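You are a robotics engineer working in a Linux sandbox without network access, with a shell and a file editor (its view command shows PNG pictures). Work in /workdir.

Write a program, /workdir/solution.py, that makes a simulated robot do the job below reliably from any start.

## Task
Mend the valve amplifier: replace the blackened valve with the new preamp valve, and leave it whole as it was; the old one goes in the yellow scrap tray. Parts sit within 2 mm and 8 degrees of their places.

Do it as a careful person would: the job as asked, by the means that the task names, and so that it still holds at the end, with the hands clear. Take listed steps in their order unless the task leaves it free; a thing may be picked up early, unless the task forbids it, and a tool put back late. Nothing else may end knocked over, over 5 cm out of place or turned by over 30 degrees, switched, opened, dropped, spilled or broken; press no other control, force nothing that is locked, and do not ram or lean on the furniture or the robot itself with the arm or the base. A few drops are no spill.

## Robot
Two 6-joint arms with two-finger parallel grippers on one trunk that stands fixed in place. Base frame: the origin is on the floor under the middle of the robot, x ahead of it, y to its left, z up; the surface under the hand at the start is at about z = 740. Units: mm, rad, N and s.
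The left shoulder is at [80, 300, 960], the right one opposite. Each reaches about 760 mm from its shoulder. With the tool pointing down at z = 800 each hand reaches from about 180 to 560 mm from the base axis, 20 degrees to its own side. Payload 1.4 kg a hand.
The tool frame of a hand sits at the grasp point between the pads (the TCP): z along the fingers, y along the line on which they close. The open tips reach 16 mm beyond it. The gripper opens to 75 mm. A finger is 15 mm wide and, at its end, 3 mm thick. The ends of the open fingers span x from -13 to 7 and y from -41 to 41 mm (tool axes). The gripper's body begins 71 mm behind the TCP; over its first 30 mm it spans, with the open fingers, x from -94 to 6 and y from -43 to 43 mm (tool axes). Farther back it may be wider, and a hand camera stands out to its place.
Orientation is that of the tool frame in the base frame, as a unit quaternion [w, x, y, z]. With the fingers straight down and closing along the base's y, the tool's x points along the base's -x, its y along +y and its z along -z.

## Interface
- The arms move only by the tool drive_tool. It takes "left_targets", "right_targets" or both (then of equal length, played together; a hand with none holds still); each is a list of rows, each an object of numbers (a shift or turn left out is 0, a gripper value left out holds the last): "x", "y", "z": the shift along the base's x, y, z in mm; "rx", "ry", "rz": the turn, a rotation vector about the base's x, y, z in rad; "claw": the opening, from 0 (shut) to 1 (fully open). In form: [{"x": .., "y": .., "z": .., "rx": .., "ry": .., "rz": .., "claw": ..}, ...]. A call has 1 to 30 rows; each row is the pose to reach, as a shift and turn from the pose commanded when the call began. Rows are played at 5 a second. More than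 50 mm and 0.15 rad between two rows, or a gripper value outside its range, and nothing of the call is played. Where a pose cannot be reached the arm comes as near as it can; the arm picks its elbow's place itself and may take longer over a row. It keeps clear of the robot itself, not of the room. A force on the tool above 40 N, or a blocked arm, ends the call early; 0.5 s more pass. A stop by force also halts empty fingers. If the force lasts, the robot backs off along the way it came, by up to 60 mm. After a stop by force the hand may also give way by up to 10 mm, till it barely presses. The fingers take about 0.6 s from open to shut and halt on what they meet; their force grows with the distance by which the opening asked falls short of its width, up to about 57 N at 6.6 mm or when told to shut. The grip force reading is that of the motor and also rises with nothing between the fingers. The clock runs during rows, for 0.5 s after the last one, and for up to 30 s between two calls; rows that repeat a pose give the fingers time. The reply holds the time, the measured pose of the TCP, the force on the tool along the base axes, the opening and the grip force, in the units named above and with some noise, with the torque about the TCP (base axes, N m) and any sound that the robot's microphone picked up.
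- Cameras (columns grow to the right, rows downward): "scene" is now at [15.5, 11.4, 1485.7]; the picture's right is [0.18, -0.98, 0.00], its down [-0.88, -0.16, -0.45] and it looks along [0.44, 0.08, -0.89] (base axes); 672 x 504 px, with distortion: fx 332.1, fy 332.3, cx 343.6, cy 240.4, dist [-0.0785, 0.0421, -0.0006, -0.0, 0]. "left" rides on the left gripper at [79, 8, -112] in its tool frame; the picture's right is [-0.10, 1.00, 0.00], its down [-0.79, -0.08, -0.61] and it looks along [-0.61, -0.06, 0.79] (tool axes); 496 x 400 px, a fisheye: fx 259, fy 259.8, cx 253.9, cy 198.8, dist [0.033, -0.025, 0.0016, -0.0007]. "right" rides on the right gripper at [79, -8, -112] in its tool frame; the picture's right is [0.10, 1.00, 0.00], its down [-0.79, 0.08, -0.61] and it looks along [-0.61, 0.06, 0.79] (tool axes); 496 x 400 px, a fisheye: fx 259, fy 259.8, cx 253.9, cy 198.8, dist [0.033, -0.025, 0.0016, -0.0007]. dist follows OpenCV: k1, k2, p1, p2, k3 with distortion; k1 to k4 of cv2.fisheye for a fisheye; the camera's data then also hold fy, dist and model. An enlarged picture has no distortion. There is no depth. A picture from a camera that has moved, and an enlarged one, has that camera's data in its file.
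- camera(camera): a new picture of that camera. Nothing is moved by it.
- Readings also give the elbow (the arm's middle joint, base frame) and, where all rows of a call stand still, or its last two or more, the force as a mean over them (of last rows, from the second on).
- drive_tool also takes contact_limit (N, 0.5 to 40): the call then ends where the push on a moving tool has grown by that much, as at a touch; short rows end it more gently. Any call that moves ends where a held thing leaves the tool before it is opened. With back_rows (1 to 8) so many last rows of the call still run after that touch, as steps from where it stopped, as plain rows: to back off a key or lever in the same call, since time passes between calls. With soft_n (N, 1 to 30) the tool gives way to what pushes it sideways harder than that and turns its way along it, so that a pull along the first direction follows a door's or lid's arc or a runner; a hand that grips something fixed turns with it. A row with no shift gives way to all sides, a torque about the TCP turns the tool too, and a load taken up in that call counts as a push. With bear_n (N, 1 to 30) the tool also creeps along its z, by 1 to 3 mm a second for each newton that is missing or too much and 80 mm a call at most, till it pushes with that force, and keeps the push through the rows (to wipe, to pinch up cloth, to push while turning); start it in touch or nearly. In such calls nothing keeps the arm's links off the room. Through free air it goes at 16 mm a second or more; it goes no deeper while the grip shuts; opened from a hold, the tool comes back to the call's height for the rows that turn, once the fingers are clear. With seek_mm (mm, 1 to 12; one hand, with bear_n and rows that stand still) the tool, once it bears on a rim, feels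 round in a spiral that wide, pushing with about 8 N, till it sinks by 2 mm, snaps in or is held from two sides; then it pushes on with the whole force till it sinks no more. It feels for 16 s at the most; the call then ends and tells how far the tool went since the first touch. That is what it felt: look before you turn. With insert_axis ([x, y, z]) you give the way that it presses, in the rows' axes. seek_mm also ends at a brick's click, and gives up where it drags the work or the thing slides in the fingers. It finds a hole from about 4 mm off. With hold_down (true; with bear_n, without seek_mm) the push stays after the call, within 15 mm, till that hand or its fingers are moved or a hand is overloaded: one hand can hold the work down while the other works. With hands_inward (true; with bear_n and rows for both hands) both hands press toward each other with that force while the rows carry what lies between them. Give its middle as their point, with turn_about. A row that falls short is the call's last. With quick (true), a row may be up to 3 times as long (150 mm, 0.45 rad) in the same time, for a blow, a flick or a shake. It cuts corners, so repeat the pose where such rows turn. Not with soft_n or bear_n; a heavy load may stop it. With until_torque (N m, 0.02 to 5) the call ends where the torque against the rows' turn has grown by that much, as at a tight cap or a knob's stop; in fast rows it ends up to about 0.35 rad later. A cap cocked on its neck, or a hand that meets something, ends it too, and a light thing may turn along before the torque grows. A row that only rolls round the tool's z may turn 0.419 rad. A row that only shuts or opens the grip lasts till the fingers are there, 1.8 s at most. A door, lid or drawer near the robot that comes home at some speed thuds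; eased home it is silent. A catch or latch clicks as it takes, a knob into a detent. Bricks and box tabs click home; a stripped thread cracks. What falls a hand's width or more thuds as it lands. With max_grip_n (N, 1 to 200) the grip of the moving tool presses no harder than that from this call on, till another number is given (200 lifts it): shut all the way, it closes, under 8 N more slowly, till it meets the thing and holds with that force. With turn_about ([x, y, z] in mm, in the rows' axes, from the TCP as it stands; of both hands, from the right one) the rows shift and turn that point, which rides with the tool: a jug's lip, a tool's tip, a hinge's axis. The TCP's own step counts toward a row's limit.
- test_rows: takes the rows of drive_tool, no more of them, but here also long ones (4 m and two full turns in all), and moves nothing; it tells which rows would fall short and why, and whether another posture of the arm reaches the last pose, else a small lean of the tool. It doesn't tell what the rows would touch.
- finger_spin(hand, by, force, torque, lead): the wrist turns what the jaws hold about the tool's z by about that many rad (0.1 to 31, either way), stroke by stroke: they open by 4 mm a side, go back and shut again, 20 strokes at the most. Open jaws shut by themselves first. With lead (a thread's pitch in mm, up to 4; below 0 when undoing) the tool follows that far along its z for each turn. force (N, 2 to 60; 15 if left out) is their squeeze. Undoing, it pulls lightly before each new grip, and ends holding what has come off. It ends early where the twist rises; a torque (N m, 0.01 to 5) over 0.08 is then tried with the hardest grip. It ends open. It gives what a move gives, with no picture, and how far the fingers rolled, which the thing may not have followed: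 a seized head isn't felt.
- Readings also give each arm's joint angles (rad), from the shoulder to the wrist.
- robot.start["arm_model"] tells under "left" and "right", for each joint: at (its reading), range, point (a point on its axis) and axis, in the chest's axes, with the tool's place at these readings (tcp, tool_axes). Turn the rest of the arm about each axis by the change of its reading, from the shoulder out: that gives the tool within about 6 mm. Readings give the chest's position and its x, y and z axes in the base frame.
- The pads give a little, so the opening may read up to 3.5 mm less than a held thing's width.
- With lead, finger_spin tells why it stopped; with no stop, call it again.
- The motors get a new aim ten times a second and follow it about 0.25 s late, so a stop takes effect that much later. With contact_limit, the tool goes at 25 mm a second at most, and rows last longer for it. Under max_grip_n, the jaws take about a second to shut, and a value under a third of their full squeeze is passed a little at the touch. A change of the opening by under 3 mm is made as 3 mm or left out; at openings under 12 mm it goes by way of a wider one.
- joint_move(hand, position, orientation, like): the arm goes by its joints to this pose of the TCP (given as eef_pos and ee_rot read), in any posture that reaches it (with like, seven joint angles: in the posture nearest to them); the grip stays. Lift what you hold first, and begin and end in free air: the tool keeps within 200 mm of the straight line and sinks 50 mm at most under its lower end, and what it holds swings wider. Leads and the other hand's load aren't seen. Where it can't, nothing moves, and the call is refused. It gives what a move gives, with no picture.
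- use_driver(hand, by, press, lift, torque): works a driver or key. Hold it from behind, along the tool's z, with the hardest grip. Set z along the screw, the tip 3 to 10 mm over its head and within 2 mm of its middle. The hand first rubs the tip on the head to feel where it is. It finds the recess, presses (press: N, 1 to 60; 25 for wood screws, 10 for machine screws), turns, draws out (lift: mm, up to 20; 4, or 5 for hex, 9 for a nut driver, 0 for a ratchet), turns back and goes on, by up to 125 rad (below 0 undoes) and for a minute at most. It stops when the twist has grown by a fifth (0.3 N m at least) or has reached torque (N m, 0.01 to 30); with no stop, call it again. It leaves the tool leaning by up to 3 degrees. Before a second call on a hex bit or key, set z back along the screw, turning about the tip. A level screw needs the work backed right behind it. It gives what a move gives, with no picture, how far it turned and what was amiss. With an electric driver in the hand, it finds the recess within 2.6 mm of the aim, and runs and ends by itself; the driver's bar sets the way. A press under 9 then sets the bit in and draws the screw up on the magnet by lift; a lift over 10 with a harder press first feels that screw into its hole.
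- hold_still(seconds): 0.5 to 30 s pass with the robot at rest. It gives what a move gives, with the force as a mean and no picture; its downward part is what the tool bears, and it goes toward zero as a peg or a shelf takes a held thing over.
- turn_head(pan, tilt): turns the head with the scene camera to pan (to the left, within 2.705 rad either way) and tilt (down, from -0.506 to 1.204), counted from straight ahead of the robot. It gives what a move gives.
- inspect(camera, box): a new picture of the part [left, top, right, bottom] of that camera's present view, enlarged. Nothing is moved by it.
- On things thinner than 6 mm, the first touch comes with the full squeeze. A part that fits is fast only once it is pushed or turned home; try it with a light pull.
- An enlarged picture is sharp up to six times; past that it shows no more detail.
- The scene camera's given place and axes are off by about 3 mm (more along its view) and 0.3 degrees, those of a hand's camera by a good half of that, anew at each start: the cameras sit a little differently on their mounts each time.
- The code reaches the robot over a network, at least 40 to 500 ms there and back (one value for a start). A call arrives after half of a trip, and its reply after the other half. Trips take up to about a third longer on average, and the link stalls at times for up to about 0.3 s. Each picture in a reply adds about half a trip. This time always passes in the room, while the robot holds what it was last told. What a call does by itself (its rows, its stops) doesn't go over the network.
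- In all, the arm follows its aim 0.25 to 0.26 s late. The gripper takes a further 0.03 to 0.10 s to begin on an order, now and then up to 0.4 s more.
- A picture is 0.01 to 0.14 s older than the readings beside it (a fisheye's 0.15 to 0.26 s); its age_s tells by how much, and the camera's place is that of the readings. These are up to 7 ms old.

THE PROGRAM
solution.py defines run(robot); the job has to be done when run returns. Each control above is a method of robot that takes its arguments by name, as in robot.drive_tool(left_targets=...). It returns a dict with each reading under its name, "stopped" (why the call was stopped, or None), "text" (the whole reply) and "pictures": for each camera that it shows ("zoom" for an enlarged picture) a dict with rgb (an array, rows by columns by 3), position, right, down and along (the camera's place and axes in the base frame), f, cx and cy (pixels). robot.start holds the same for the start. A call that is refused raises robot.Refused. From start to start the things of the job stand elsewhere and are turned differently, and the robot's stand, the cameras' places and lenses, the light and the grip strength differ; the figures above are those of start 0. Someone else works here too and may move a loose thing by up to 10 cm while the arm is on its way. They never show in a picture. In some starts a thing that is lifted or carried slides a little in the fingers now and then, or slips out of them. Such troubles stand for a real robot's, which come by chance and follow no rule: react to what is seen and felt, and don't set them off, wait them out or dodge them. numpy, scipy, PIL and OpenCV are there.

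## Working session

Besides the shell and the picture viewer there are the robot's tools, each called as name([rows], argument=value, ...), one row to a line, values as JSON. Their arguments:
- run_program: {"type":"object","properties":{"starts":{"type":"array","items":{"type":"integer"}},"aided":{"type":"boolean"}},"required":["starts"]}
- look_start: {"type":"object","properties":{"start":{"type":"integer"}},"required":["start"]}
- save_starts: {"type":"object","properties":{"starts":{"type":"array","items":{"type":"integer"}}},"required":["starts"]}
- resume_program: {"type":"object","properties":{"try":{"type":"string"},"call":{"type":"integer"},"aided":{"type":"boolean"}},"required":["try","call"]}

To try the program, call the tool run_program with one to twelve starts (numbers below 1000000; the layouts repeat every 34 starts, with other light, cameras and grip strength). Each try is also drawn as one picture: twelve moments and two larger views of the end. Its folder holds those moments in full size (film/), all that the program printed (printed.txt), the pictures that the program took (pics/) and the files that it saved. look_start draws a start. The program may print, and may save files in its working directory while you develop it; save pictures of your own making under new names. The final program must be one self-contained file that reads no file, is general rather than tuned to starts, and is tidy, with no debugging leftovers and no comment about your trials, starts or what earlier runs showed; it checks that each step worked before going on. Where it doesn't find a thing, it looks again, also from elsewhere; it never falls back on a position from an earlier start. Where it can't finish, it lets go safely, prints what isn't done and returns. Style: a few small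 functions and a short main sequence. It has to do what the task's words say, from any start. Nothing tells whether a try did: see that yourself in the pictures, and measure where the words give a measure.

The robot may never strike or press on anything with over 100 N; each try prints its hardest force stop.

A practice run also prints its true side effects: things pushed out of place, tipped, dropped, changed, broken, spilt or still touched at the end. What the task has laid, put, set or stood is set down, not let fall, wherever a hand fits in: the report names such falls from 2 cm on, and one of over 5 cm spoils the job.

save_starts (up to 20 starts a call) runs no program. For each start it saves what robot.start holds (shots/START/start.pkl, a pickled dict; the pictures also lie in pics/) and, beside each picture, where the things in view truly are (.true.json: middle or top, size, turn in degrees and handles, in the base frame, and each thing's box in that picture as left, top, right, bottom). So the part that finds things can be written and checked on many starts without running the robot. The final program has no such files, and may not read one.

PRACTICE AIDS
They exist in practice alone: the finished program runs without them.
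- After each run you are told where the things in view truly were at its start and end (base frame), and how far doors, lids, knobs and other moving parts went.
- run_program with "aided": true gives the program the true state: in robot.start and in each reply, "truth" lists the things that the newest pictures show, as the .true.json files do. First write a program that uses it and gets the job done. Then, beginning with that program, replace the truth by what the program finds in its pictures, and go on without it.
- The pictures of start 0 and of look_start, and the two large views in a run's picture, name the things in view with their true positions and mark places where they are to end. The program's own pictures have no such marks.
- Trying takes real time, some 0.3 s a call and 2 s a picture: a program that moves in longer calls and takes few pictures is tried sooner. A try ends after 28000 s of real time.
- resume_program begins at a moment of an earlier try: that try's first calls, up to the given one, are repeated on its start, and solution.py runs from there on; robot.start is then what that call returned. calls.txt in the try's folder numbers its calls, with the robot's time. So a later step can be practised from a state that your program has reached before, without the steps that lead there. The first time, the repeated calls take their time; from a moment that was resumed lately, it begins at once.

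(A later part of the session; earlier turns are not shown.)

```bash
cd /workdir && ls && cat build.sh && cat dev/p5_job.py
```

```text
build.sh
dev
dev_007
dev_016
dev_022
dev_025
lg.sh
pics
resume.sh
runs
shots
sm.sh
solution.py
start0
summ.py
#!/bin/bash
cd /workdir/dev; cat p1_geom.py p2_vis.py p3_models.py p4_arm.py p5_job.py $@ > ../solution.py; python3 -m py_compile ../solution.py && rm -rf ../__pycache__


# ---------------------------------------------------------------- looking

class Bench:
    """What is known of the things on the table."""

    def __init__(self, robot):
        self.robot, self.places, self.fitted = robot, {}, {CAGE_PART, CAN_PART, OLD_VALVE}
        self.left, self.right = Arm(robot, "left", self.places), Arm(robot, "right", self.places)
        self.amp = self.wide = self.before = None
        self.setbacks = 0

    def close_up(self, at, size):
        return enlarged(self.robot, "scene", self.wide, at, size)

    @property
    def table(self):
        """The amplifier's frame, let down to the table."""
        return self.amp @ shift(z=-DECK_HEIGHT)

    def around(self):
        """The solids that hide or back a part in a picture."""
        return ROBOT_PLATE + placed(CHASSIS + DECK, self.amp)

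    def amplifier(self):
        """The model of the amplifier with what is on it now."""
        if CAGE_PART in self.fitted:
            return CHASSIS + CAGE
        on_socket = [part.model for part in (CAN_PART, OLD_VALVE, NEW_VALVE) if part in self.fitted] + [COLLAR]
        return CHASSIS + DECK + placed(on_socket[0], SOCKET)

    def changes(self):
        """Middles of the patches of the table that look different since the part in work was last seen."""
        grid = apply(self.table, np.mgrid[-260:260:3, -450:500:3, 18:19][..., 0].transpose(1, 2, 0))
        then, now = (np.log(gaussian_filter(view.colours(view.project(grid)), (1, 1, 0)) + 12)
                     for view in (self.before, self.wide))
        changed = np.linalg.norm(now - then - 0.7 * (now - then).mean(-1, keepdims=True), axis=-1) > 0.1
        patches, count = label(cv2.morphologyEx(changed.astype(np.uint8), cv2.MORPH_OPEN, np.ones((4, 4))))
        largest = sorted((grid[patches == i + 1] for i in range(count)), key=len, reverse=True)
        return [patch.mean(0) for patch in largest[:5] if len(patch) > 50]


def sure(found, name, least=0.5):
    if found.share < least:
        raise Trouble(f"the {name} is not to be seen where it was looked for")
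    return found.pose


def survey(bench):
    """Clear the view and find the amplifier; after a setback the head looks from another side."""
    bench.left.park()
    bench.right.park()
    bench.robot.turn_head(pan=(0.05, 0.25, -0.15)[bench.setbacks % 3], tilt=1.04)
    bench.wide = View(bench.robot.camera(camera="scene")["pictures"]["scene"])
    for model in (CHASSIS + CAGE, CHASSIS + DECK)[::1 if CAGE_PART in bench.fitted else -1]:
        if bench.amp is None or bench.setbacks:
            rough = find(bench.wide, model, shift(430, 30, 802), 200, range(-30, 31, 6)).pose
        else:
            rough = bench.amp
        found = fit(bench.close_up(apply(rough, (20, 0, 20)), 380), model, rough, (3, 3, 2, 0, 0, 1))
        if found.share > 0.55:
            break
    bench.amp = sure(found, "amplifier")


def find_on_table(bench, name, model, y, turns):
    """Pose of a thing beside the amplifier, or failing that anywhere about it."""
    found = find(bench.wide, model, bench.table @ shift(55, y), 190, turns)
    return sure(found if found.share >= 0.5 else find(bench.wide, model, bench.table, 500, turns), name)


def find_tray(bench):
    return find_on_table(bench, "scrap tray", TRAY, -270, range(-90, 90, 10))


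def find_stand(bench):
    """The stand is square: of its sides the one most to the front is taken, after a setback the next one."""
    stand = find_on_table(bench, "valve stand", STAND, 260, range(-45, 45, 10))
    sides = sorted((stand @ spin(Z, turn) for turn in range(0, 360, 90)), key=lambda T: -T[0, 0])
    return sides[bench.setbacks % 2]


def look_for(bench, part, spot, seats, around):
    """The best fit of the part near this spot: in one of its seats, or standing or lying on the table or the deck."""
    if part is CAGE_PART:
        reach, spacing = 150, 4
        rests = [(np.eye(4), CAGE, range(-60, 61, 10), (5, 5, 5, 4, 4, 5)),
                 (part.on_its_side(), part.lying, range(120, 241, 10), (5, 5, 0, 0, 0, 5))]
    else:
        reach, spacing, turns = 45, 2, [heading_of(part.aside[:, 0])] if part is CAN_PART else range(-30, 31, 15)
        rests = [(shift(z=part.pins), part.model, turns, (5, 5, 2, 0, 0, 10)),
                 (part.on_its_side(), part.lying, range(0, 360, 30), (5, 5, 3, 2.5, 2.5, 10))]
    x, y, _ = apply(inv(bench.amp), spot)
    view = bench.close_up(apply(bench.amp, (x, y, -20)), 320 + 2 * reach)
    for seat in seats:
        if np.linalg.norm((seat[:3, 3] - spot)[:2]) < reach:
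            found = fit(view, part.model, seat, (2, 2, 2, 1, 1, 5), around, spacing=spacing)
            if found.share > 0.55 and np.linalg.norm(gap(seat, found.pose)[:3]) < 5:
                return found
    levels = [-DECK_HEIGHT, 0] if -130 < x < 160 and abs(y) < 190 else [-DECK_HEIGHT]
    return best(find(view, model, bench.amp @ shift(x, y, level), reach, turns, spread, around, spacing, rest)
                for level in levels for rest, model, turns, spread in rests)


def locate(bench, part):
    """Pose of a part: in its place, near where it was last, or else where the table has changed."""
    seats, around = [bench.amp @ part.home], bench.around()
    if part in bench.fitted:
        return seats[0]
    if part is OLD_VALVE:
        around += placed(TRAY_INSIDE, find_tray(bench))
    if part is NEW_VALVE:
        stand = find_stand(bench)
        seats, around = [stand @ IN_STAND, *seats], around + placed(STAND, stand @ shift(z=-2))
    if part not in bench.places:
        return seats[0]
    found = look_for(bench, part, apply(bench.places[part], (0, 0, part.height / 2)), seats, around)
    if found.share < 0.55:
        found = best([found, *(look_for(bench, part, spot, seats, around) for spot in bench.changes())])
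    return sure(found, part.name, 0.4)


def lies(T):
    return T[2, 2] < 0.7


def see(bench, arm, name, model, T):
    """Pose of a thing before the hand, which is expected at T. Without a model it is fast on the amplifier."""
    view = arm.look()
    anchored = arm.anchor(view, bench.amplifier(), bench.amp)
    if model:
        spread = np.hypot(arm.doubt, (4, 4, 0, 0, 0, 3))
        found = best(fit(view, model, T, spread, bench.around() + arm.hand() + backdrop, arm.tool[:3, 3], 3)
                     for backdrop in ([], OFF_THE_MAT))
        return sure(found, name, 0.25 if lies(T) else 0.55)
    if not anchored:
        raise Trouble(f"the {arm.side} hand's camera does not make out the amplifier")
    return T


def dot_turn(view, T):
    """The turn from where the valve's white dot is supposed to be to where it is seen."""
    turns = np.arange(-180, 180, 2)
    out = -np.stack([np.cos(turns * DEG), np.sin(turns * DEG), 0 * turns], -1)
    points = apply(T, 15.7 * out + 10.5 * Z)
    facing = (unit(view.eye - points) * (out @ T[:3, :3].T)).sum(1) > 0.25
    white = gaussian_filter1d(view.colours(view.project(points)) @ (-0.5, 0, 1) * facing, 3)
    if white.max() < 4:
        raise Trouble("the new valve's dot is not on this side")
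    return spin(Z, turns[white.argmax()])


def see_load(bench, arm):
    """Measure anew how the held part sits in the fingers, where it may have slid down or tipped."""
    part = arm.part
    if part is CAGE_PART:
        view, spacing = bench.close_up(apply(arm.load, (0, 0, 40)), 360), 4
    else:
        view, spacing = arm.look(), 1.5
        arm.anchor(view, bench.amplifier(), bench.amp)
        if part is NEW_VALVE:
            view = arm.look(apply(arm.load, (0, 0, 22)), 110)
    around, tool = bench.around() + arm.hand(), arm.tool
    found = fit(view, part.model, arm.load, (3, 3, 3, 2.5, 2.5, 3), around, tool[:3, 3], spacing)
    slid = best(fit(view, part.model, shift(z=-drop) @ tool @ spin(Y, tip) @ inv(part.grip), (6, 6, 6, 4, 4, 3),
                    around, tool[:3, 3], spacing) for drop in (0, 12, 24) for tip in (-20, -10, 0, 10, 20))
    if slid.share * slid.count > 1.25 * found.share * found.count:
        found = slid
    if found.share > 0.35:
        arm.held = inv(tool) @ found.pose
    return found.share > 0.35


# ---------------------------------------------------------------- handling

def model_at(bench, part, T):
    """What a hand's camera is to look for: none for a part that is fast, the new valve together with its stand."""
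    if part in bench.fitted:
        return None
    if part is NEW_VALVE:
        stand = inv(T) @ find_stand(bench)
        if np.linalg.norm(stand[:3, 3]) < 30:
            return VALVE + placed(STAND, stand)
    return part.lying if lies(T) else part.model


def fetch(bench, arm, part, T, hold):
    """Grip the part at pose T with the tool at `hold` on it, looking as the hand comes nearer, and lift it."""
    model, heights = model_at(bench, part, T), np.array([60, 25]) + 7 * (bench.setbacks % 3)
    if part in bench.fitted and part in VANTAGE:
        arm.travel(T @ VANTAGE[part], part.opening)
        see(bench, arm, part.name, model, T)
        heights[0] -= 14
    arm.travel(shift(z=heights[0]) @ T @ hold, part.opening + 10 * (part not in bench.fitted))
    for above in heights:
        arm.settle(shift(z=above) @ T @ hold, 5)
        T = see(bench, arm, part.name, model, T)
        if part is NEW_VALVE and not lies(T):
            turn = dot_turn(arm.wide, T)
            T, model = T @ turn, placed(model, inv(turn))
        arm.settle(shift(z=above) @ T @ hold, 3)
    if lies(T):
        lower(arm, T @ hold, beyond=-1.5)
        ease_off(arm)
    else:
        arm.settle(T @ hold, 1.5)
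    arm.set_opening(0, max_grip_n=part.squeeze)
    if abs(arm.width - part.width) > 4:
        arm.set_opening(part.opening)
        raise Trouble(f"the fingers did not close on the {part.name}")
    arm.part, arm.held, start = part, inv(arm.tool) @ T, arm.tool
    bench.fitted.discard(part)
    for z in (8, 16, 30):
        arm.move(shift(z=z) @ start, 4)


def carry(bench, arm, goal, stages):
    """Take the held part up, across and down to these heights over its goal, minding how it sits in the fingers."""
    arm.rise()
    see_load(bench, arm)
    arm.travel(arm.raised(goal @ inv(arm.held)))
    for above in stages:
        see_load(bench, arm)
        arm.settle(shift(z=above) @ goal @ inv(arm.held), 2.5)


def lower(arm, goal, beyond=12):
    """Let the hand down to the goal and beyond it in short steps, until it bears; gives the height that is left."""
    free = 12
    for _ in range(40):
        before = arm.tool[2, 3]
        step = 0.4 * gap(arm.tool, goal)
        step[2] = -3
        arm.drive(step, 2)
        if arm.push > free + 5 or arm.tool[2, 3] < goal[2, 3] - beyond:
            break
        if before - arm.tool[2, 3] > 2.2:
            free = min(12, arm.push + 1)
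    return arm.tool[2, 3] - goal[2, 3]


def ease_off(arm):
    if arm.push > 6:
        arm.drive(np.r_[0, 0, arm.push / 2.5, 0, 0, 0], 3)


def press(arm):
    """Push the held part down until it is heard to snap home."""
    for _ in range(12):
        if arm.snapped or arm.push > 34:
            break
        arm.drive(np.r_[0, 0, -2.5, 0, 0, 0], 2, rest=2)
    return arm.snapped


def seat(bench, arm, above):
    """Bring the held part down into its place; where it catches, lift it a little, look and aim anew."""
    goal = bench.amp @ arm.part.home
    for tries in range(10):
        aim = goal @ spin(Z, 137 * tries) @ shift(0.25 * tries) @ spin(Z, -137 * tries + 0.5 * tries * (-1) ** tries)
        if not see_load(bench, arm):
            raise Trouble(f"the {arm.part.name} is not to be made out in the hand")
        arm.settle(shift(z=above) @ aim @ inv(arm.held), 1.3)
        arm.snapped = False
        left = lower(arm, aim @ inv(arm.held))
        if left < 4 and arm.part is CAGE_PART:
            return let_go(arm)
        if left < 4 and press(arm):
            bench.fitted.add(arm.part)
            return let_go(arm)
        above = max(left, 0) + 8
        arm.settle(shift(z=above) @ aim @ inv(arm.held), 3, 4)
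    raise Trouble(f"the {arm.part.name} does not go home")


def let_go(arm):
    ease_off(arm)
    opening, arm.part, arm.dropped = arm.part.opening, None, False
    arm.set_opening(opening)
    arm.move(shift(z=60) @ arm.tool, 10)


def set_down(bench, arm, spot):
    """Let the held part down on the table. Where it bears early, look whether it has slid in the fingers."""
    arm.settle(shift(z=24) @ spot @ inv(arm.held), 4)
    if lower(arm, spot @ inv(arm.held)) > 16:
        see_load(bench, arm)
        if arm.load[2, 3] > spot[2, 3] + 14:
            raise Trouble(f"the {arm.part.name} bears on something above the table")
    let_go(arm)


# ---------------------------------------------------------------- a part that has fallen over

def righting_spot(bench):
    """A free spot, turned so that the left hand can stand up a part that lies there."""
    spot = shift(290, bench.table[1, 3] + 290, bench.table[2, 3])
    return spot @ spin(Z, heading_of(bench.left.outward(spot)) + 65)


def lay_ready(bench, arm):
    spot = righting_spot(bench) @ arm.part.on_its_side()
    arm.travel(arm.raised(shift(*spot[:3, 3]) @ grip(0, heading_of(arm.outward(spot)), 0)))
    arm.travel(shift(z=60) @ spot @ inv(arm.held))
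    set_down(bench, arm, spot)


def stand_up(bench, arm):
    arm.travel(shift(z=60) @ righting_spot(bench) @ inv(arm.held))
    set_down(bench, arm, righting_spot(bench))


def tip_up(bench, arm, T):
    """Stand the cage up: press on its upper wall near the open foot and draw that over the edge on the table."""
    def fingertips(above):
        return shift(*apply(T, (-35.5, 0, 6))) @ spin(Z, heading_of(-T[:3, 2])) @ shift(y=-20) @ grip(above, 0, -5)

    arm.travel(fingertips(90), opening=0)
    for above in (90, 40):
        arm.settle(fingertips(above), 4)
        T = see(bench, arm, "cage", LYING_CAGE, T)
    arm.settle(fingertips(30), 2)
    if abs(lower(arm, fingertips(20))) > 8:
        raise Trouble("the fallen cage is not felt where it was seen")
    for ahead, up, rows in ((0, (arm.push - 26) / 1.8, 2), (45, -3, 6), (10, -20, 4), (40, 10, 6)):
        arm.drive(np.r_[-ahead * T[:2, 2], up, 0, 0, 0], rows)


def choose_move(bench, arm, part, T, deliver):
    """How to hold the part and what to do with it. One that lies is first laid at the righting spot, then stood up."""
    if not lies(T):
        return part.grip, deliver
    from_above, slanted = (shift(x=-6) @ grip(part.height / 2 + 7, 0, lean) for lean in (90, 55))
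    if T[:3, 2] @ arm.outward(T) < 0:
        from_above = from_above @ spin(Z, 180)
    if part is OLD_VALVE:
        return from_above, deliver
    miss = gap(T, righting_spot(bench) @ part.on_its_side())
    if np.linalg.norm(miss[:3]) > 60 or np.linalg.norm(miss[3:]) > 20 * DEG:
        return from_above, lay_ready
    return slanted, stand_up


# ---------------------------------------------------------------- the job

def put_aside(bench, arm):
    spot = bench.table @ arm.part.aside
    carry(bench, arm, spot, (70, 24))
    set_down(bench, arm, spot)


def is_aside(bench, part, T):
    return apart(T, bench.table @ part.aside) < 25


def scrap(bench, arm):
    """Touch the valve down in the tray, then draw it along in a loose grip till it lies."""
    if bench.setbacks:
        survey(bench)
    tray = find_tray(bench)
    arm.rise()
    arm.move(shift(*tray[:3, 3]) @ grip(210, 10, 25))
    arm.move(shift(*tray[:3, 3]) @ grip(120, 10, 15))
    middle = shift(*see(bench, arm, "scrap tray", TRAY, tray)[:3, 3]) @ spin(Z, 10)
    arm.settle(middle @ grip(62, 0, 15), 4)
    arm.set_opening(0, max_grip_n=8)
    for x, z in ((0, 52), (8, 44), (15, 35), (19, 27)):
        arm.move(middle @ shift(x) @ grip(z, 0, 15), 4)
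    let_go(arm)


def is_in_tray(bench, part, T):
    return (np.abs(apply(inv(find_tray(bench)) @ T, (0, 0, part.height / 2))) < (45, 65, 40)).all()


def put_in_place(bench, arm):
    *stages, last = {NEW_VALVE: (24, 20), CAN_PART: (68, 66), CAGE_PART: (92, 40, 20)}[arm.part]
    carry(bench, arm, bench.amp @ arm.part.home, stages)
    seat(bench, arm, last)


def is_in_place(bench, part, T):
    return part in bench.fitted or part is CAGE_PART and apart(T, bench.amp) < 4


JOB = [("take the cage off", CAGE_PART, put_aside, is_aside),
       ("take the shield can off", CAN_PART, put_aside, is_aside),
       ("put the blackened valve in the scrap tray", OLD_VALVE, scrap, is_in_tray),
       ("press the new valve into its socket", NEW_VALVE, put_in_place, is_in_place),
       ("press the shield can back on", CAN_PART, put_in_place, is_in_place),
       ("put the cage back on", CAGE_PART, put_in_place, is_in_place)]


def complete(bench, part, deliver, is_done):
    """Look, fetch and deliver until the part is seen where it was set down to stay."""
    arm, move, bench.setbacks = bench.right if part is OLD_VALVE else bench.left, deliver, 0
    for _ in range(12):
        try:
            if not arm.part:
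                survey(bench)
                T, bench.before = locate(bench, part), bench.wide
                if not arm.dropped and is_done(bench, part, T):
                    return True
                if part is CAGE_PART and lies(T):
                    tip_up(bench, bench.right, T)
                    continue
                hold, move = choose_move(bench, arm, part, T, deliver)
                fetch(bench, arm, part, T, hold)
            move(bench, arm)
        except (Trouble, bench.robot.Refused) as trouble:
            print(f"Setback: {trouble}.")
            bench.setbacks += 1
            if bench.setbacks > 5:
                break
    return False


def stand_down(bench):
    """Set down what is still held and clear the hands."""
    for arm in (bench.left, bench.right):
        try:
            if arm.part:
                rest = shift(z=arm.part.pins)
                if lies(arm.load):
                    rest = spin(Z, heading_of(inv(arm.part.aside) @ arm.load[:, 2])) @ arm.part.on_its_side()
                down = bench.table @ arm.part.aside @ rest @ inv(arm.held)
                arm.travel(shift(z=45) @ down)
                lower(arm, down)
                let_go(arm)
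            arm.park()
        except (Trouble, bench.robot.Refused) as trouble:
            print(f"Could not clear the {arm.side} hand: {trouble}.")


def run(robot):
    bench = Bench(robot)
    for number, (_, part, deliver, is_done) in enumerate(JOB):
        if not complete(bench, part, deliver, is_done):
            stand_down(bench)
            print("Not done: " + "; ".join(step[0] for step in JOB[number:]) + ".")
            return
    print("The amplifier is mended.")
```

```bash
cd /workdir && cat dev/p1_geom.py dev/p2_vis.py
```

```text
"""Mend the valve amplifier.

The cage and the shield can are set aside, the blackened valve is laid in the scrap tray, the new valve is pressed
home with its dot to the front, and the can and the cage go back on.

Things are found by fitting the outlines of simple solid models to the pictures. The head camera finds them on the
table; the hand cameras correct the arms' readings against the amplifier and show how a part sits in the fingers.
"""
from collections import namedtuple
from dataclasses import dataclass

import cv2
import numpy as np
from scipy.ndimage import gaussian_filter, gaussian_filter1d, label, map_coordinates, maximum_filter1d
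from scipy.spatial.transform import Rotation

X, Y, Z = np.eye(3)
DEG = np.pi / 180


# ---------------------------------------------------------------- poses (4 x 4, mm)

def unit(v):
    return v / (np.linalg.norm(v, axis=-1, keepdims=True) + 1e-12)


def pose(position=(0, 0, 0), turn=(0, 0, 0)):
    T = np.eye(4)
    T[:3, :3] = Rotation.from_rotvec(turn).as_matrix()
    T[:3, 3] = position
    return T


def shift(x=0, y=0, z=0):
    return pose((x, y, z))


def spin(axis, degrees):
    return pose(turn=axis * degrees * DEG)


def apply(T, points):
    return np.asarray(points, float) @ T[:3, :3].T + T[:3, 3]


def gap(A, B):
    """Shift and rotation vector that lead from pose A to pose B."""
    return np.r_[B[:3, 3] - A[:3, 3], Rotation.from_matrix(B[:3, :3] @ A[:3, :3].T).as_rotvec()]


def moved(T, step, pivot=None):
    pivot = T[:3, 3] if pivot is None else pivot
    return pose(pivot + step[:3], step[3:]) @ pose(-pivot) @ T


def apart(A, B):
    """How far two poses differ, in mm and degrees together."""
    return np.linalg.norm(gap(A, B) / [1, 1, 1, DEG, DEG, DEG])


def heading_of(vector):
    return np.arctan2(vector[1], vector[0]) / DEG


inv = np.linalg.inv


# ---------------------------------------------------------------- pictures and model fitting

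class View:
    """A picture, colour-balanced on the green mat, with its camera model."""

    def __init__(self, picture, gain=None):
        rgb = picture["rgb"].astype(np.float32)
        if gain is None:
            r, g, b = rgb.reshape(-1, 3).T
            mat = (g > 1.08 * r) & (g > b) & (g > 45)
            gain = COLOUR["mat"] / np.median(rgb.reshape(-1, 3)[mat], axis=0) if mat.sum() > 500 else np.ones(3)
        self.gain, self.rgb = gain, (rgb * gain).astype(np.float32)
        self.size = np.array(rgb.shape[1::-1])
        self.eye = np.array(picture["position"], float)
        self.axes = Rotation.from_matrix(np.transpose([picture[k] for k in ("right", "down", "along")])).as_matrix()
        self.f = np.array([picture["f"], picture.get("fy", picture["f"])])
        self.centre = np.array([picture["cx"], picture["cy"]])
        self.dist = np.array(picture.get("dist", np.zeros(5)), float)
        self.fisheye = picture.get("model") == "fisheye"

    def shift_by(self, T):
        self.eye, self.axes = apply(T, self.eye), T[:3, :3] @ self.axes

    def project(self, points):
        x, y, z = np.moveaxis((np.asarray(points, float) - self.eye) @ self.axes, -1, 0)
        k = self.dist
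        if self.fisheye:
            r = np.hypot(x, y) + 1e-9
            angle = np.arctan2(r, z)
            scale = angle * np.polyval([*k[::-1], 1], angle ** 2) / r
            return np.stack([x * scale, y * scale], -1) * self.f + self.centre
        x, y = x / np.maximum(z, 1), y / np.maximum(z, 1)
        r = x * x + y * y
        scale = np.polyval([k[4], k[1], k[0], 1], r) + 2 * k[2] * y + 2 * k[3] * x
        return np.stack([x * scale + k[3] * r, y * scale + k[2] * r], -1) * self.f + self.centre

    def inside(self, pixels, margin=3):
        return ((pixels > margin) & (pixels < self.size - 1 - margin)).all(-1)

    def colours(self, pixels):
        return np.stack([map_coordinates(self.rgb[..., c], [pixels[..., 1], pixels[..., 0]], order=1, mode="nearest")
                         for c in range(3)], -1)


class Solid(namedtuple("Solid", "frame half colour circular rounding traced")):
    """A box or cylinder of a model. One that is not traced only hides or backs the others."""

    def distance(self, eye, rays, shrink):
        """How far along each ray the solid begins (inf for a miss)."""
        eye, rays = apply(inv(self.frame), eye), rays @ self.frame[:3, :3]
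        half = np.maximum(self.half - shrink, 0.01)
        with np.errstate(all="ignore"):
            a, b = (-half - eye) / rays, (half - eye) / rays
            near, far = np.minimum(a, b).max(-1), np.maximum(a, b).min(-1)
            if self.circular:
                flat = (rays[:, :2] ** 2).sum(-1)
                mid = -rays[:, :2] @ eye[:2] / flat
                chord = np.sqrt(mid ** 2 - (eye[:2] @ eye[:2] - half[0] ** 2) / flat)
                near, far = np.maximum(near, mid - chord), np.minimum(far, mid + chord)
            return np.where((near <= far) & (near > 0), near, np.inf)

    def outline(self, eye, spacing):
        """Points of the outline as seen from the eye, with the directions along it and out of it."""
        half, turn = np.maximum(self.half - self.rounding, 0.01), self.frame[:3, :3]

        def line(middle, axis, reach):
            count = int(2 * reach / spacing)
            return middle + np.outer((np.arange(count) - (count - 1) / 2) * spacing, axis), np.tile(axis, (count, 1))

        if self.circular:
            angles = np.linspace(0, 2 * np.pi, max(16, int(2 * np.pi * self.half[0] / spacing)), endpoint=False)
            radial = np.stack([np.cos(angles), np.sin(angles), 0 * angles], -1)
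            lines = [(half[0] * radial + end * half[2] * Z, np.cross(Z, radial)) for end in (-1, 1)]
            toward = apply(inv(self.frame), eye) * (1, 1, 0)
            angle = np.arccos(half[0] / max(half[0], np.linalg.norm(toward)))
            lines += [line(apply(pose(turn=side * angle * Z), unit(toward) * half[0]), Z, half[2]) for side in (-1, 1)]
        else:
            lines = [line((a * u + b * v) * half, w, w @ half - 1)
                     for u, v, w in ((X, Y, Z), (Y, Z, X), (Z, X, Y)) for a in (-1, 1) for b in (-1, 1)]
        spokes, along = (np.vstack(part) @ turn.T for part in zip(*lines))
        points = spokes + self.frame[:3, 3]
        out = unit(np.cross(along, points - eye))
        out *= np.sign((out * spokes).sum(-1))[:, None]
        keep = np.isinf(self.distance(eye, unit(points + 0.005 * out - eye), self.rounding))
        return (points + self.rounding * out)[keep], along[keep], out[keep]


def box(xs, ys, zs, colour, rounding=0.0, traced=True, circular=False):
    spans = np.array([xs, ys, zs], float)
    return Solid(pose(spans.mean(1)), np.ptp(spans, axis=1) / 2, COLOUR[colour], circular, rounding, traced)


def cylinder(x, y, radius, zs, colour, **options):
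    return box((x - radius, x + radius), (y - radius, y + radius), zs, colour, circular=True, **options)


def placed(model, T, **changes):
    return [solid._replace(frame=T @ solid.frame, **changes) for solid in model]


Edges = namedtuple("Edges", "points pixels normals inner outer")
Fit = namedtuple("Fit", "pose share count")


def visible_edges(view, model, T, around, spacing):
    """The model's outline points that lie in view, with the colours expected on their two sides."""
    eye, model = apply(inv(T), view.eye), model + placed(around, inv(T), traced=False)
    traced = [i for i, solid in enumerate(model) if solid.traced]
    outlines = [model[i].outline(eye, spacing) for i in traced]
    owner = np.repeat(traced, [len(o[0]) for o in outlines])
    points, along, out = (np.vstack(part) for part in zip(*outlines))
    depth = np.linalg.norm(points - eye, axis=1)
    margin = out * depth[:, None] * 1.5 / view.f[0]
    inside, outside = (np.array([solid.distance(eye, unit(points + side * margin - eye), 0.3 * solid.rounding)
                                 for solid in model]) for side in (-1, 1))
    inside[owner, np.arange(len(owner))] = outside[owner, np.arange(len(owner))] = np.inf
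    palette = np.array([solid.colour for solid in model])
    inner = palette[owner]
    outer = np.where(np.isinf(outside.min(0))[:, None], COLOUR["mat"], palette[outside.argmin(0)])
    points, along, out = apply(T, points), along @ T[:3, :3].T, out @ T[:3, :3].T
    pixels = view.project(points)
    normals = unit(view.project(points + 0.1 * along) - pixels)[:, ::-1] * (1, -1)
    normals *= np.sign(((view.project(points + 0.1 * out) - pixels) * normals).sum(1))[:, None]
    outer = np.where(np.isnan(outer), view.colours(pixels + 10 * normals), outer)
    keep = np.minimum(inside.min(0), outside.min(0)) > depth * (1 - 5 / view.f[0])
    keep &= (np.abs(inner - outer).max(1) > 12) & view.inside(pixels) & ((points - view.eye) @ view.axes[:, 2] > 10)
    return Edges(*(part[keep] for part in (points, pixels, normals, inner, outer)))


def edge_strength(view, edges, offsets, span):
    """How much the picture looks like each edge's colour step, at these offsets along its normal (1 = fully)."""
    inner, outer = edges.inner, edges.outer
    shading = 0.1 * (inner[:, :, None] * inner[:, None] + outer[:, :, None] * outer[:, None]) + 150 * np.eye(3)
    channel = np.linalg.solve(shading, (outer - inner)[..., None])[..., 0]
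    channel /= (channel * (outer - inner)).sum(1, keepdims=True)
    pixels = edges.pixels[:, None] + edges.normals[:, None] * offsets[:, None]
    tangent = edges.normals[:, None, ::-1] * (1, -1)
    rgb = np.mean([view.colours(pixels + k * tangent) for k in (-1, 0, 1)], 0)
    per_pixel = 1 / (offsets[1] - offsets[0])
    slope = gaussian_filter1d((rgb * channel[:, None]).sum(-1), per_pixel, order=1) * per_pixel
    expected = (inner + outer).mean(1, keepdims=True) / 2
    light = (gaussian_filter1d(rgb.mean(-1), span * per_pixel) + 20) / (expected + 20)
    return 4 * slope / np.maximum(light, 0.3) * view.inside(pixels, 1)


def search(strength, slopes, tries=1200):
    """The step (in units of the spread) that lays most of the outline on edges; slopes are pixels per unit."""
    random, reach = np.random.default_rng(0), strength.shape[1] // 2
    mean, root = np.zeros(slopes.shape[1]), np.eye(slopes.shape[1])
    for _ in range(9):
        blur = max(0.6, 0.2 * np.median(np.linalg.norm(slopes @ root, axis=1)))
        score = gaussian_filter1d(maximum_filter1d(np.clip(strength - 0.1, 0, 0.5), 2 * int(blur) + 1), blur)
        steps = mean + random.standard_normal((tries, len(mean))) @ root.T
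        columns = np.clip(np.rint(steps @ slopes.T + reach).astype(int), 0, 2 * reach)
        total = score[np.arange(len(score)), columns].mean(1) - 0.002 * (steps ** 2).sum(1)
        leaders = steps[np.argsort(-total)[:tries // 20]]
        mean = leaders.mean(0)
        root = np.linalg.cholesky(np.atleast_2d(np.cov(leaders.T)) + 0.1 * root @ root.T)
    return mean


def nearest_edges(view, edges, reach):
    """Offset in pixels of the edge next to each outline point, and a weight for it."""
    offsets = np.arange(-reach - 3, reach + 3.1, 0.5)
    strength = edge_strength(view, edges, offsets, 20)
    peak = (strength * np.exp(-0.5 * (offsets / reach) ** 2))[:, 3:-3].argmax(1) + 3
    rows = np.arange(len(peak))
    for _ in range(2):
        peak += np.argmax([strength[rows, peak + k] for k in (-1, 0, 1)], 0) - 1
    a, b, c = (strength[rows, peak + k] for k in (-1, 0, 1))
    found = offsets[peak] + 0.25 * (c - a) / np.maximum(2 * b - a - c, 1e-6)
    return found, np.clip((b - 0.12) / 0.3, 0, 1) * (b >= np.maximum(a, c))


def fit(view, model, guess, spread, around=(), pivot=None, spacing=4.0):
    """Pose of the model in the picture, among the solids around it.

    Spread: how far the guess may be off, in mm and degrees about the pivot. The share of the outline that
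    lies on edges is given for the direction in which it is least.
    """
    pivot = guess[:3, 3] if pivot is None else pivot
    basis = np.diag(spread) * [1, 1, 1, DEG, DEG, DEG]
    basis = basis[basis.any(1)]
    step = np.zeros(len(basis))
    for reach in (0, 5, 3, 2):
        T = moved(guess, step @ basis, pivot)
        edges = visible_edges(view, model, T, around, spacing)
        if len(edges.points) < 12:
            return Fit(guess, 0.0, 0)
        nudges = [moved(guess, (step + 0.01 * e) @ basis, pivot) @ inv(T) for e in np.eye(len(basis))]
        slopes = np.transpose([((view.project(apply(N, edges.points)) - edges.pixels) * edges.normals).sum(1) / 0.01
                               for N in nudges])
        if not reach:
            wide = int(np.clip(2.5 * np.percentile(np.linalg.norm(slopes, axis=1), 80), 8, 120))
            step = search(edge_strength(view, edges, np.arange(-wide, wide + 1.0), 3), slopes)
            continue
        found, trust = nearest_edges(view, edges, reach)
        change = np.zeros(len(basis))
        for scale in np.geomspace(reach, 0.2 * reach + 0.3, 6):
            weight = trust / (1 + ((found - slopes @ change) / scale) ** 2) ** 2
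            weighted = slopes.T * weight
            change = np.linalg.solve(weighted @ slopes + np.eye(len(basis)), weighted @ found - step)
        step = step + change
    tolerance = max(1.2, 0.4 * view.f[0] / np.linalg.norm(T[:3, 3] - view.eye))
    agrees = (trust > 0.2) & (np.abs(found - slopes @ change) < tolerance)
    held, whole = (normals.T @ normals for normals in (edges.normals[agrees], edges.normals))
    share = np.linalg.eigvals(np.linalg.solve(whole + np.eye(2), held)).real.min()
    return Fit(moved(guess, step @ basis, pivot), share, agrees.sum())


def likeness(view, colour):
    """Picture of how nearly each pixel has this colour, whatever the shade."""
    def features(rgb):
        r, g, b = np.moveaxis(np.log(rgb + 12), -1, 0)
        return np.stack([(r - g) / 0.13, (g - b) / 0.15, (r + g + b) / 1.6], -1)

    def odds(rgb):
        return 1 / (1 + ((seen - features(rgb)) ** 2).sum(-1)) ** 2

    seen = features(cv2.GaussianBlur(view.rgb, (0, 0), 0.7))
    return odds(colour) / np.nansum([odds(c) for c in COLOUR.values()], 0)


def best(fits):
    return max(fits, key=lambda found: found.share * found.count, default=Fit(None, 0.0, 0))


def find(view, model, middle, reach, turns, spread=(5, 5, 2, 0, 0, 5), around=(), spacing=4.0, rest=np.eye(4)):
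    """The best fit of the model, resting that way within reach (mm) of the middle, at any of these turns."""
    grid = np.mgrid[-reach:reach + 1:5, -reach:reach + 1:5, 0:1].reshape(3, -1).T
    maps = {colour: likeness(view, np.array(colour))
            for colour in {tuple(solid.colour) for solid in model} | {tuple(COLOUR["mat"])}}
    fits = []
    for turn in turns:
        T = middle @ spin(Z, turn) @ rest
        score = np.zeros(len(grid))
        for point, _, normal, inner, outer in zip(*visible_edges(view, model, T, (), 2 * spacing)):
            at, width = view.project(point + grid), max(1.5, 3 * view.f[0] / np.linalg.norm(point - view.eye))
            score += np.sqrt(np.prod([map_coordinates(maps[tuple(colour)], (at + side * normal).T[::-1], order=0)
                                      for colour, side in ((inner, -width), (outer, width))], 0))
        step = grid[score.argmax()]
        fits.append(fit(view, model, pose(step) @ T, spread, around, middle[:3, 3] + step, spacing))
    return best(fits)
```

```bash
cd /workdir && cat dev/p3_models.py dev/p4_arm.py
```

```text
# ---------------------------------------------------------------- the things of the job
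# Each model has its origin in the middle of its foot, x away from its front, z up. The amplifier's origin is on
# its deck under the middle valve; a valve's is under its base, where the pins begin.

COLOUR = {name: np.array(rgb, float) for name, rgb in dict(
    mat=(78, 100, 82), red=(112, 58, 56), cream=(105, 102, 80), black=(42, 42, 42), grey=(66, 64, 64),
    steel=(135, 133, 130), white=(185, 185, 180), wood=(165, 128, 82), yellow=(185, 148, 45), brown=(62, 34, 18),
    rust=(110, 65, 46), glass=(80, 74, 72), smoke=(52, 47, 43), soot=(30, 25, 22), mica=(110, 108, 102),
    tin=(88, 100, 88), unknown=(np.nan,) * 3).items()}

CHASSIS = [box((-49.5, 110), (-140, 140), (-56, 0), "red", rounding=2.5),
           box((-51.5, -49.5), (-129.5, 129.5), (-45.2, -6), "cream"),
           *(box((-64, -50), (y - 10, y + 10), (-40, -20), "black", traced=False) for y in (-10, 40)),
           box((66.5, 89.5), (46, 110), (0, 46), "grey"), box((57, 99), (55, 103), (0, 42), "grey", traced=False),
           box((66.5, 89.5), (-114, -30), (0, 58), "grey"), box((57, 99), (-106, -38), (0, 54), "grey", traced=False),
           cylinder(78, 8, 16, (0, 48), "red", traced=False), cylinder(78, 8, 16, (49.9, 50), "white")]
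DECK = [*(cylinder(-25.3, y, 2.5, (0.2, 0.3), "white") for y in (-70, 0, 70)),
        *(box((-33, 33), (y - 6, y + 6), (0, 11), "steel", traced=False) for y in (-104, 104)),
        *(cylinder(0, y, radius, (0, top), "glass", traced=False)
          for y, radius, top in ((-70, 16, 68), (0, 16, 76), (70, 18, 8.8)))]
COLLAR = [cylinder(0, 0, 18.1, (8.9, 9), "white")]
CAGE = [box((-35.5, 35.5), (-111.8, 111.8), (0, 78), "black"),
        box((-35.5, 35.5), (-111.8, 111.8), (78, 91.9), "black", traced=False),
        box((-35.5, 35.5), (-111.8, 111.8), (91.9, 92), "grey"),
        box((-7, 7), (-42, 42), (108, 118), "steel", rounding=2.5)]
LYING_CAGE = [box((-35.4, 35.5), (-111.8, 111.8), (0, 92), "black"),
              box((-35.5, -35.4), (-111.8, 111.8), (0, 92), "grey"), CAGE[3]]
CAN = [cylinder(0, 0, 21.15, (-0.7, 63.7), "tin"), cylinder(0, 0, 19.1, (65.5, 65.6), "white"),
       cylinder(0, 0, 6.6, (65.6, 65.65), "black")]
LYING_CAN = [cylinder(0, 0, 21.15, (-0.7, 63.7), "steel"), cylinder(0, 0, 19.1, (63.7, 65.6), "steel"),
             cylinder(0, 0, 20, (-0.8, -0.75), "grey"), CAN[2]]
VALVE = [cylinder(0, 0, 15.7, (0, 19.5), "brown"), cylinder(0, 0, 14, (19.5, 19.6), "smoke", traced=False),
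         *placed([cylinder(0, 0, 2.55, (15.7, 15.8), "white")], shift(z=10.5) @ spin(Y, -90)),
         *(cylinder(0, 0, 13, (z - 0.1, z), "mica") for z in (25.9, 42.9)),
         box((-6, 6), (-8, 8), (25.9, 42.7), "smoke", traced=False),
         cylinder(0, 0, 13.5, (49, 55), "black", traced=False)]
SOOTY_VALVE = [cylinder(0, 0, 15.7, (0, 20), "brown"), cylinder(0, 0, 13.7, (20, 51), "soot"),
               cylinder(0, 0, 13.5, (50, 55.5), "white", rounding=2.7)]
LYING_VALVE = [cylinder(0, 0, 15.7, (0, 19.5), "rust"), cylinder(0, 0, 13.8, (19.5, 51), "smoke", rounding=2)]
LYING_SOOTY_VALVE = LYING_VALVE[:1] + SOOTY_VALVE[1:]
STAND = [box((-40, 40), (-40, 40), (0, 24), "wood", rounding=3)]
TRAY = [box((-55, 55), (-75, 75), (0, 30), "yellow", rounding=8)]
TRAY_INSIDE = [box((-55, 55), (-75, 75), (0, 3), "yellow"),
               *(box((x - 1, x + 1), (-75, 75), (0, 30), "yellow") for x in (-54, 54)),
               *(box((-55, 55), (y - 1, y + 1), (0, 30), "yellow") for y in (-74, 74))]
ROBOT_PLATE = [box((-200, 158), (-410, 410), (880, 893), "grey")]
OFF_THE_MAT = [box((-900, 230), (-2000, 2000), (720, 725), "unknown")]
SOCKET = shift(y=70)
IN_STAND = shift(z=22)
DECK_HEIGHT = 62


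def gripper(width):
    """The hand in its own frame, as far as it hides things from a camera."""
    fingers = [box((x, 7), (side * width / 2, side * (width / 2 + thick)), zs, "black") for side in (-1, 1)
               for x, thick, zs in ((-13, 4, (-5, 16)), (-30, 8, (-35, -5)), (-70, 12, (-71, -35)))]
    return [*fingers, box((-94, 8), (-50, 50), (-140, -69), "black")]


def grip(height, heading, lean):
    """Tool pose that takes an upright thing at this height, the fingers leaning toward the heading."""
    return shift(z=height) @ spin(Z, heading) @ spin(Y, 180 - lean)


@dataclass(eq=False)
class Part:
    name: str
    model: list
    lying: list             # its model when it lies on its side
    home: np.ndarray        # its place on the amplifier
    aside: np.ndarray       # its place on the table, should it have to wait
    height: float
    pins: float             # how far they stand out under it
    grip: np.ndarray        # the tool's pose on it
    width: float            # between the shut fingers
    opening: float
    squeeze: float
    clearance: float        # how high its foot is carried

    def on_its_side(self):
        """Its pose when it lies across the origin with its top toward x."""
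        return shift(z=self.model[0].half[0]) @ spin(Y, 90) @ shift(z=-self.height / 2)


CAGE_PART = Part("cage", CAGE, LYING_CAGE, np.eye(4), shift(-135, -170), height=118, pins=0,
                 grip=grip(114, -90, 45), width=14, opening=50, squeeze=200, clearance=904)
CAN_PART = Part("shield can", CAN, LYING_CAN, SOCKET, shift(-85, 290) @ spin(Z, -75), height=65, pins=0,
                grip=grip(36, 0, 22), width=41, opening=58, squeeze=30, clearance=882)
OLD_VALVE = Part("blackened valve", SOOTY_VALVE, LYING_SOOTY_VALVE, SOCKET, shift(-100, -380), height=56, pins=13,
                 grip=grip(45, 18, 55), width=28, opening=44, squeeze=30, clearance=915)
NEW_VALVE = Part("new valve", VALVE, LYING_VALVE, SOCKET, shift(-110, 180), height=56, pins=13,
                 grip=grip(40, -10, 22), width=28, opening=56, squeeze=35, clearance=852)

# From the grip on these parts a hand's camera sees little of the amplifier, so it first looks from here.
VANTAGE = {CAGE_PART: shift(y=120, z=90) @ CAGE_PART.grip, OLD_VALVE: shift(-20, -90) @ grip(140, 18, 35)}


# ---------------------------------------------------------------- the arms

class Trouble(Exception):
    """Something did not work."""


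class Arm:
    """One arm. Its readings are off by some mm and degrees; `error` is that offset, as last seen by its camera."""
    MOST_DOUBT = np.array([7, 7, 7, 3, 3, 3.0])
    CLEARANCE = 950

    def __init__(self, robot, side, places):
        self.robot, self.side, self.places = robot, side, places
        self.sign = 1 if side == "left" else -1
        self.error, self.doubt = np.zeros(6), self.MOST_DOUBT
        self.gain = View(robot.start["pictures"][side]).gain
        self.part = self.held = self.wide = None
        self.snapped = self.dropped = False
        self.note(robot.start)

    def note(self, reply):
        turn = Rotation.from_quat(np.roll(reply[self.side + "_ee_rot"], -1)).as_rotvec()
        self.read = pose(reply[self.side + "_eef_pos"], turn)
        self.push, self.width = reply[self.side + "_force"][2], reply[self.side + "_grip_width"]
        self.snapped |= "snap" in reply["text"]

    @property
    def tool(self):
        return moved(self.read, self.error)

    @property
    def load(self):
        """Pose of the held part."""
        return self.tool @ self.held

    def outward(self, T):
        """Level way from the arm's base to a pose."""
        return (T[:3, 3] - (60, 300 * self.sign, 0)) * (1, 1, 0)

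    def within_reach(self, target):
        """The tool pose, leaned outward if it is too far out for a steeper hand."""
        out = self.outward(target)
        needed = (np.linalg.norm(out) - 465 + 0.28 * (target[2, 3] - 767)) / 4.5 * DEG
        more = max(0, needed - np.arcsin(target[:3, 2] @ unit(out)))
        return moved(target, np.r_[0, 0, 0, more * np.cross(unit(out), Z)])

    def drive(self, step, count=1, rest=1, opening=None, **options):
        """Shift and turn the commanded pose by this step in so many rows, then stand still for some more."""
        shares = np.minimum(np.arange(1, count + rest + 1) / count, 1)
        rows = [dict(zip(("x", "y", "z", "rx", "ry", "rz"), map(float, share * step))) for share in shares]
        if opening is not None:
            rows = [dict(row, claw=min(1.0, opening / 75)) for row in rows]
        reply = self.robot.drive_tool(**{self.side + "_targets": rows}, **options)
        self.note(reply)
        if self.part:
            self.places[self.part] = self.load
            if self.width < 0.6 * self.part.width:
                name, self.part, self.dropped = self.part.name, None, True
                raise Trouble(f"the {name} slipped out of the {self.side} hand")
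        if reply["stopped"]:
            raise Trouble(f"the {self.side} arm was stopped: {reply['stopped']}")

    def move(self, target, pace=25, opening=None):
        """Straight to the target, by about `pace` mm a row."""
        step = gap(self.read, moved(self.within_reach(target), -self.error))
        length, angle = np.linalg.norm(step[:3]), np.linalg.norm(step[3:])
        self.doubt = np.minimum(self.doubt + (length / 500 + angle / 2) * self.MOST_DOUBT, self.MOST_DOUBT)
        self.drive(step, int(np.clip(np.ceil(max(length / pace, angle / 0.09)), 1, 28)), opening=opening)

    def settle(self, target, within, pace=10):
        """Move, then work off what friction and sag leave of the way."""
        for tries in range(7):
            miss = gap(self.tool, self.within_reach(target))
            length = np.linalg.norm(miss[:3])
            if length < within and np.linalg.norm(miss[3:]) < within * DEG:
                break
            if tries > 1 and length > 12 or tries and self.push > 20:
                raise Trouble(f"the {self.side} hand does not get where it should")
            self.move(target, pace)

    def raised(self, tool):
        """The tool pose, raised to where the hand and its load clear everything on the table."""
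        if not self.part:
            return shift(z=max(0, self.CLEARANCE - tool[2, 3])) @ tool
        body = placed(self.part.model, tool @ self.held)[0]
        return shift(z=max(0, self.part.clearance - body.frame[2, 3] + np.abs(body.frame[2, :3]) @ body.half)) @ tool

    def rise(self):
        if apart(self.tool, self.raised(self.tool)) > 6:
            self.move(self.raised(self.tool), 12)

    def travel(self, target, opening=None):
        """Up, across, and down to the target."""
        self.rise()
        self.move(self.raised(target), opening=opening)
        if apart(target, self.raised(target)) > 1:
            self.settle(self.raised(target), 8)
            self.move(target, 15)

    def park(self):
        """Out of the head camera's way."""
        target = shift(270, 420 * self.sign) @ grip(self.CLEARANCE + 50, 0, 22)
        if apart(self.tool, target) > 25:
            self.travel(target)

    def set_opening(self, opening, **options):
        self.drive(np.zeros(6), 3, opening=opening, **options)

    def look(self, at=None, size=0):
        """A picture of the hand camera, placed by the known error; enlarged about a point if one is given."""
        if at is None:
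            view = self.wide = View(self.robot.camera(camera=self.side)["pictures"][self.side], self.gain)
        else:
            view = enlarged(self.robot, self.side, self.wide, at, size)
        view.shift_by(self.tool @ inv(self.read))
        return view

    def hand(self):
        return placed(gripper(self.width), self.tool)

    def anchor(self, view, model, known):
        """Learn the error from a thing whose true pose is known; a large change needs much of it in view."""
        around = self.hand() + (placed(self.part.model, self.load) if self.part else [])
        for spread, least in ((self.doubt, 70), (1.5 * self.MOST_DOUBT, 140), (2.2 * self.MOST_DOUBT, 140)):
            found = fit(view, model, known, spread, around, self.tool[:3, 3])
            if found.count >= least and found.share >= 0.48:
                break
        else:
            return False
        view.shift_by(known @ inv(found.pose))
        self.error = gap(self.read, known @ inv(found.pose) @ self.tool)
        self.doubt = 0.3 * self.MOST_DOUBT
        return True


def enlarged(robot, camera, wide, at, size):
    """A new, enlarged picture of the region of this size (mm) about a point; `wide` is the camera's whole view."""
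    half = min(0.5, 0.5 * size * wide.f[0] / np.linalg.norm(at - wide.eye) / wide.size[0]) * wide.size
    middle = np.clip(wide.project(at), half, wide.size - half)
    reply = robot.inspect(camera=camera, box=[int(v) for v in (*(middle - half), *(middle + half))])
    return View(reply["pictures"]["zoom"], wide.gain)
```

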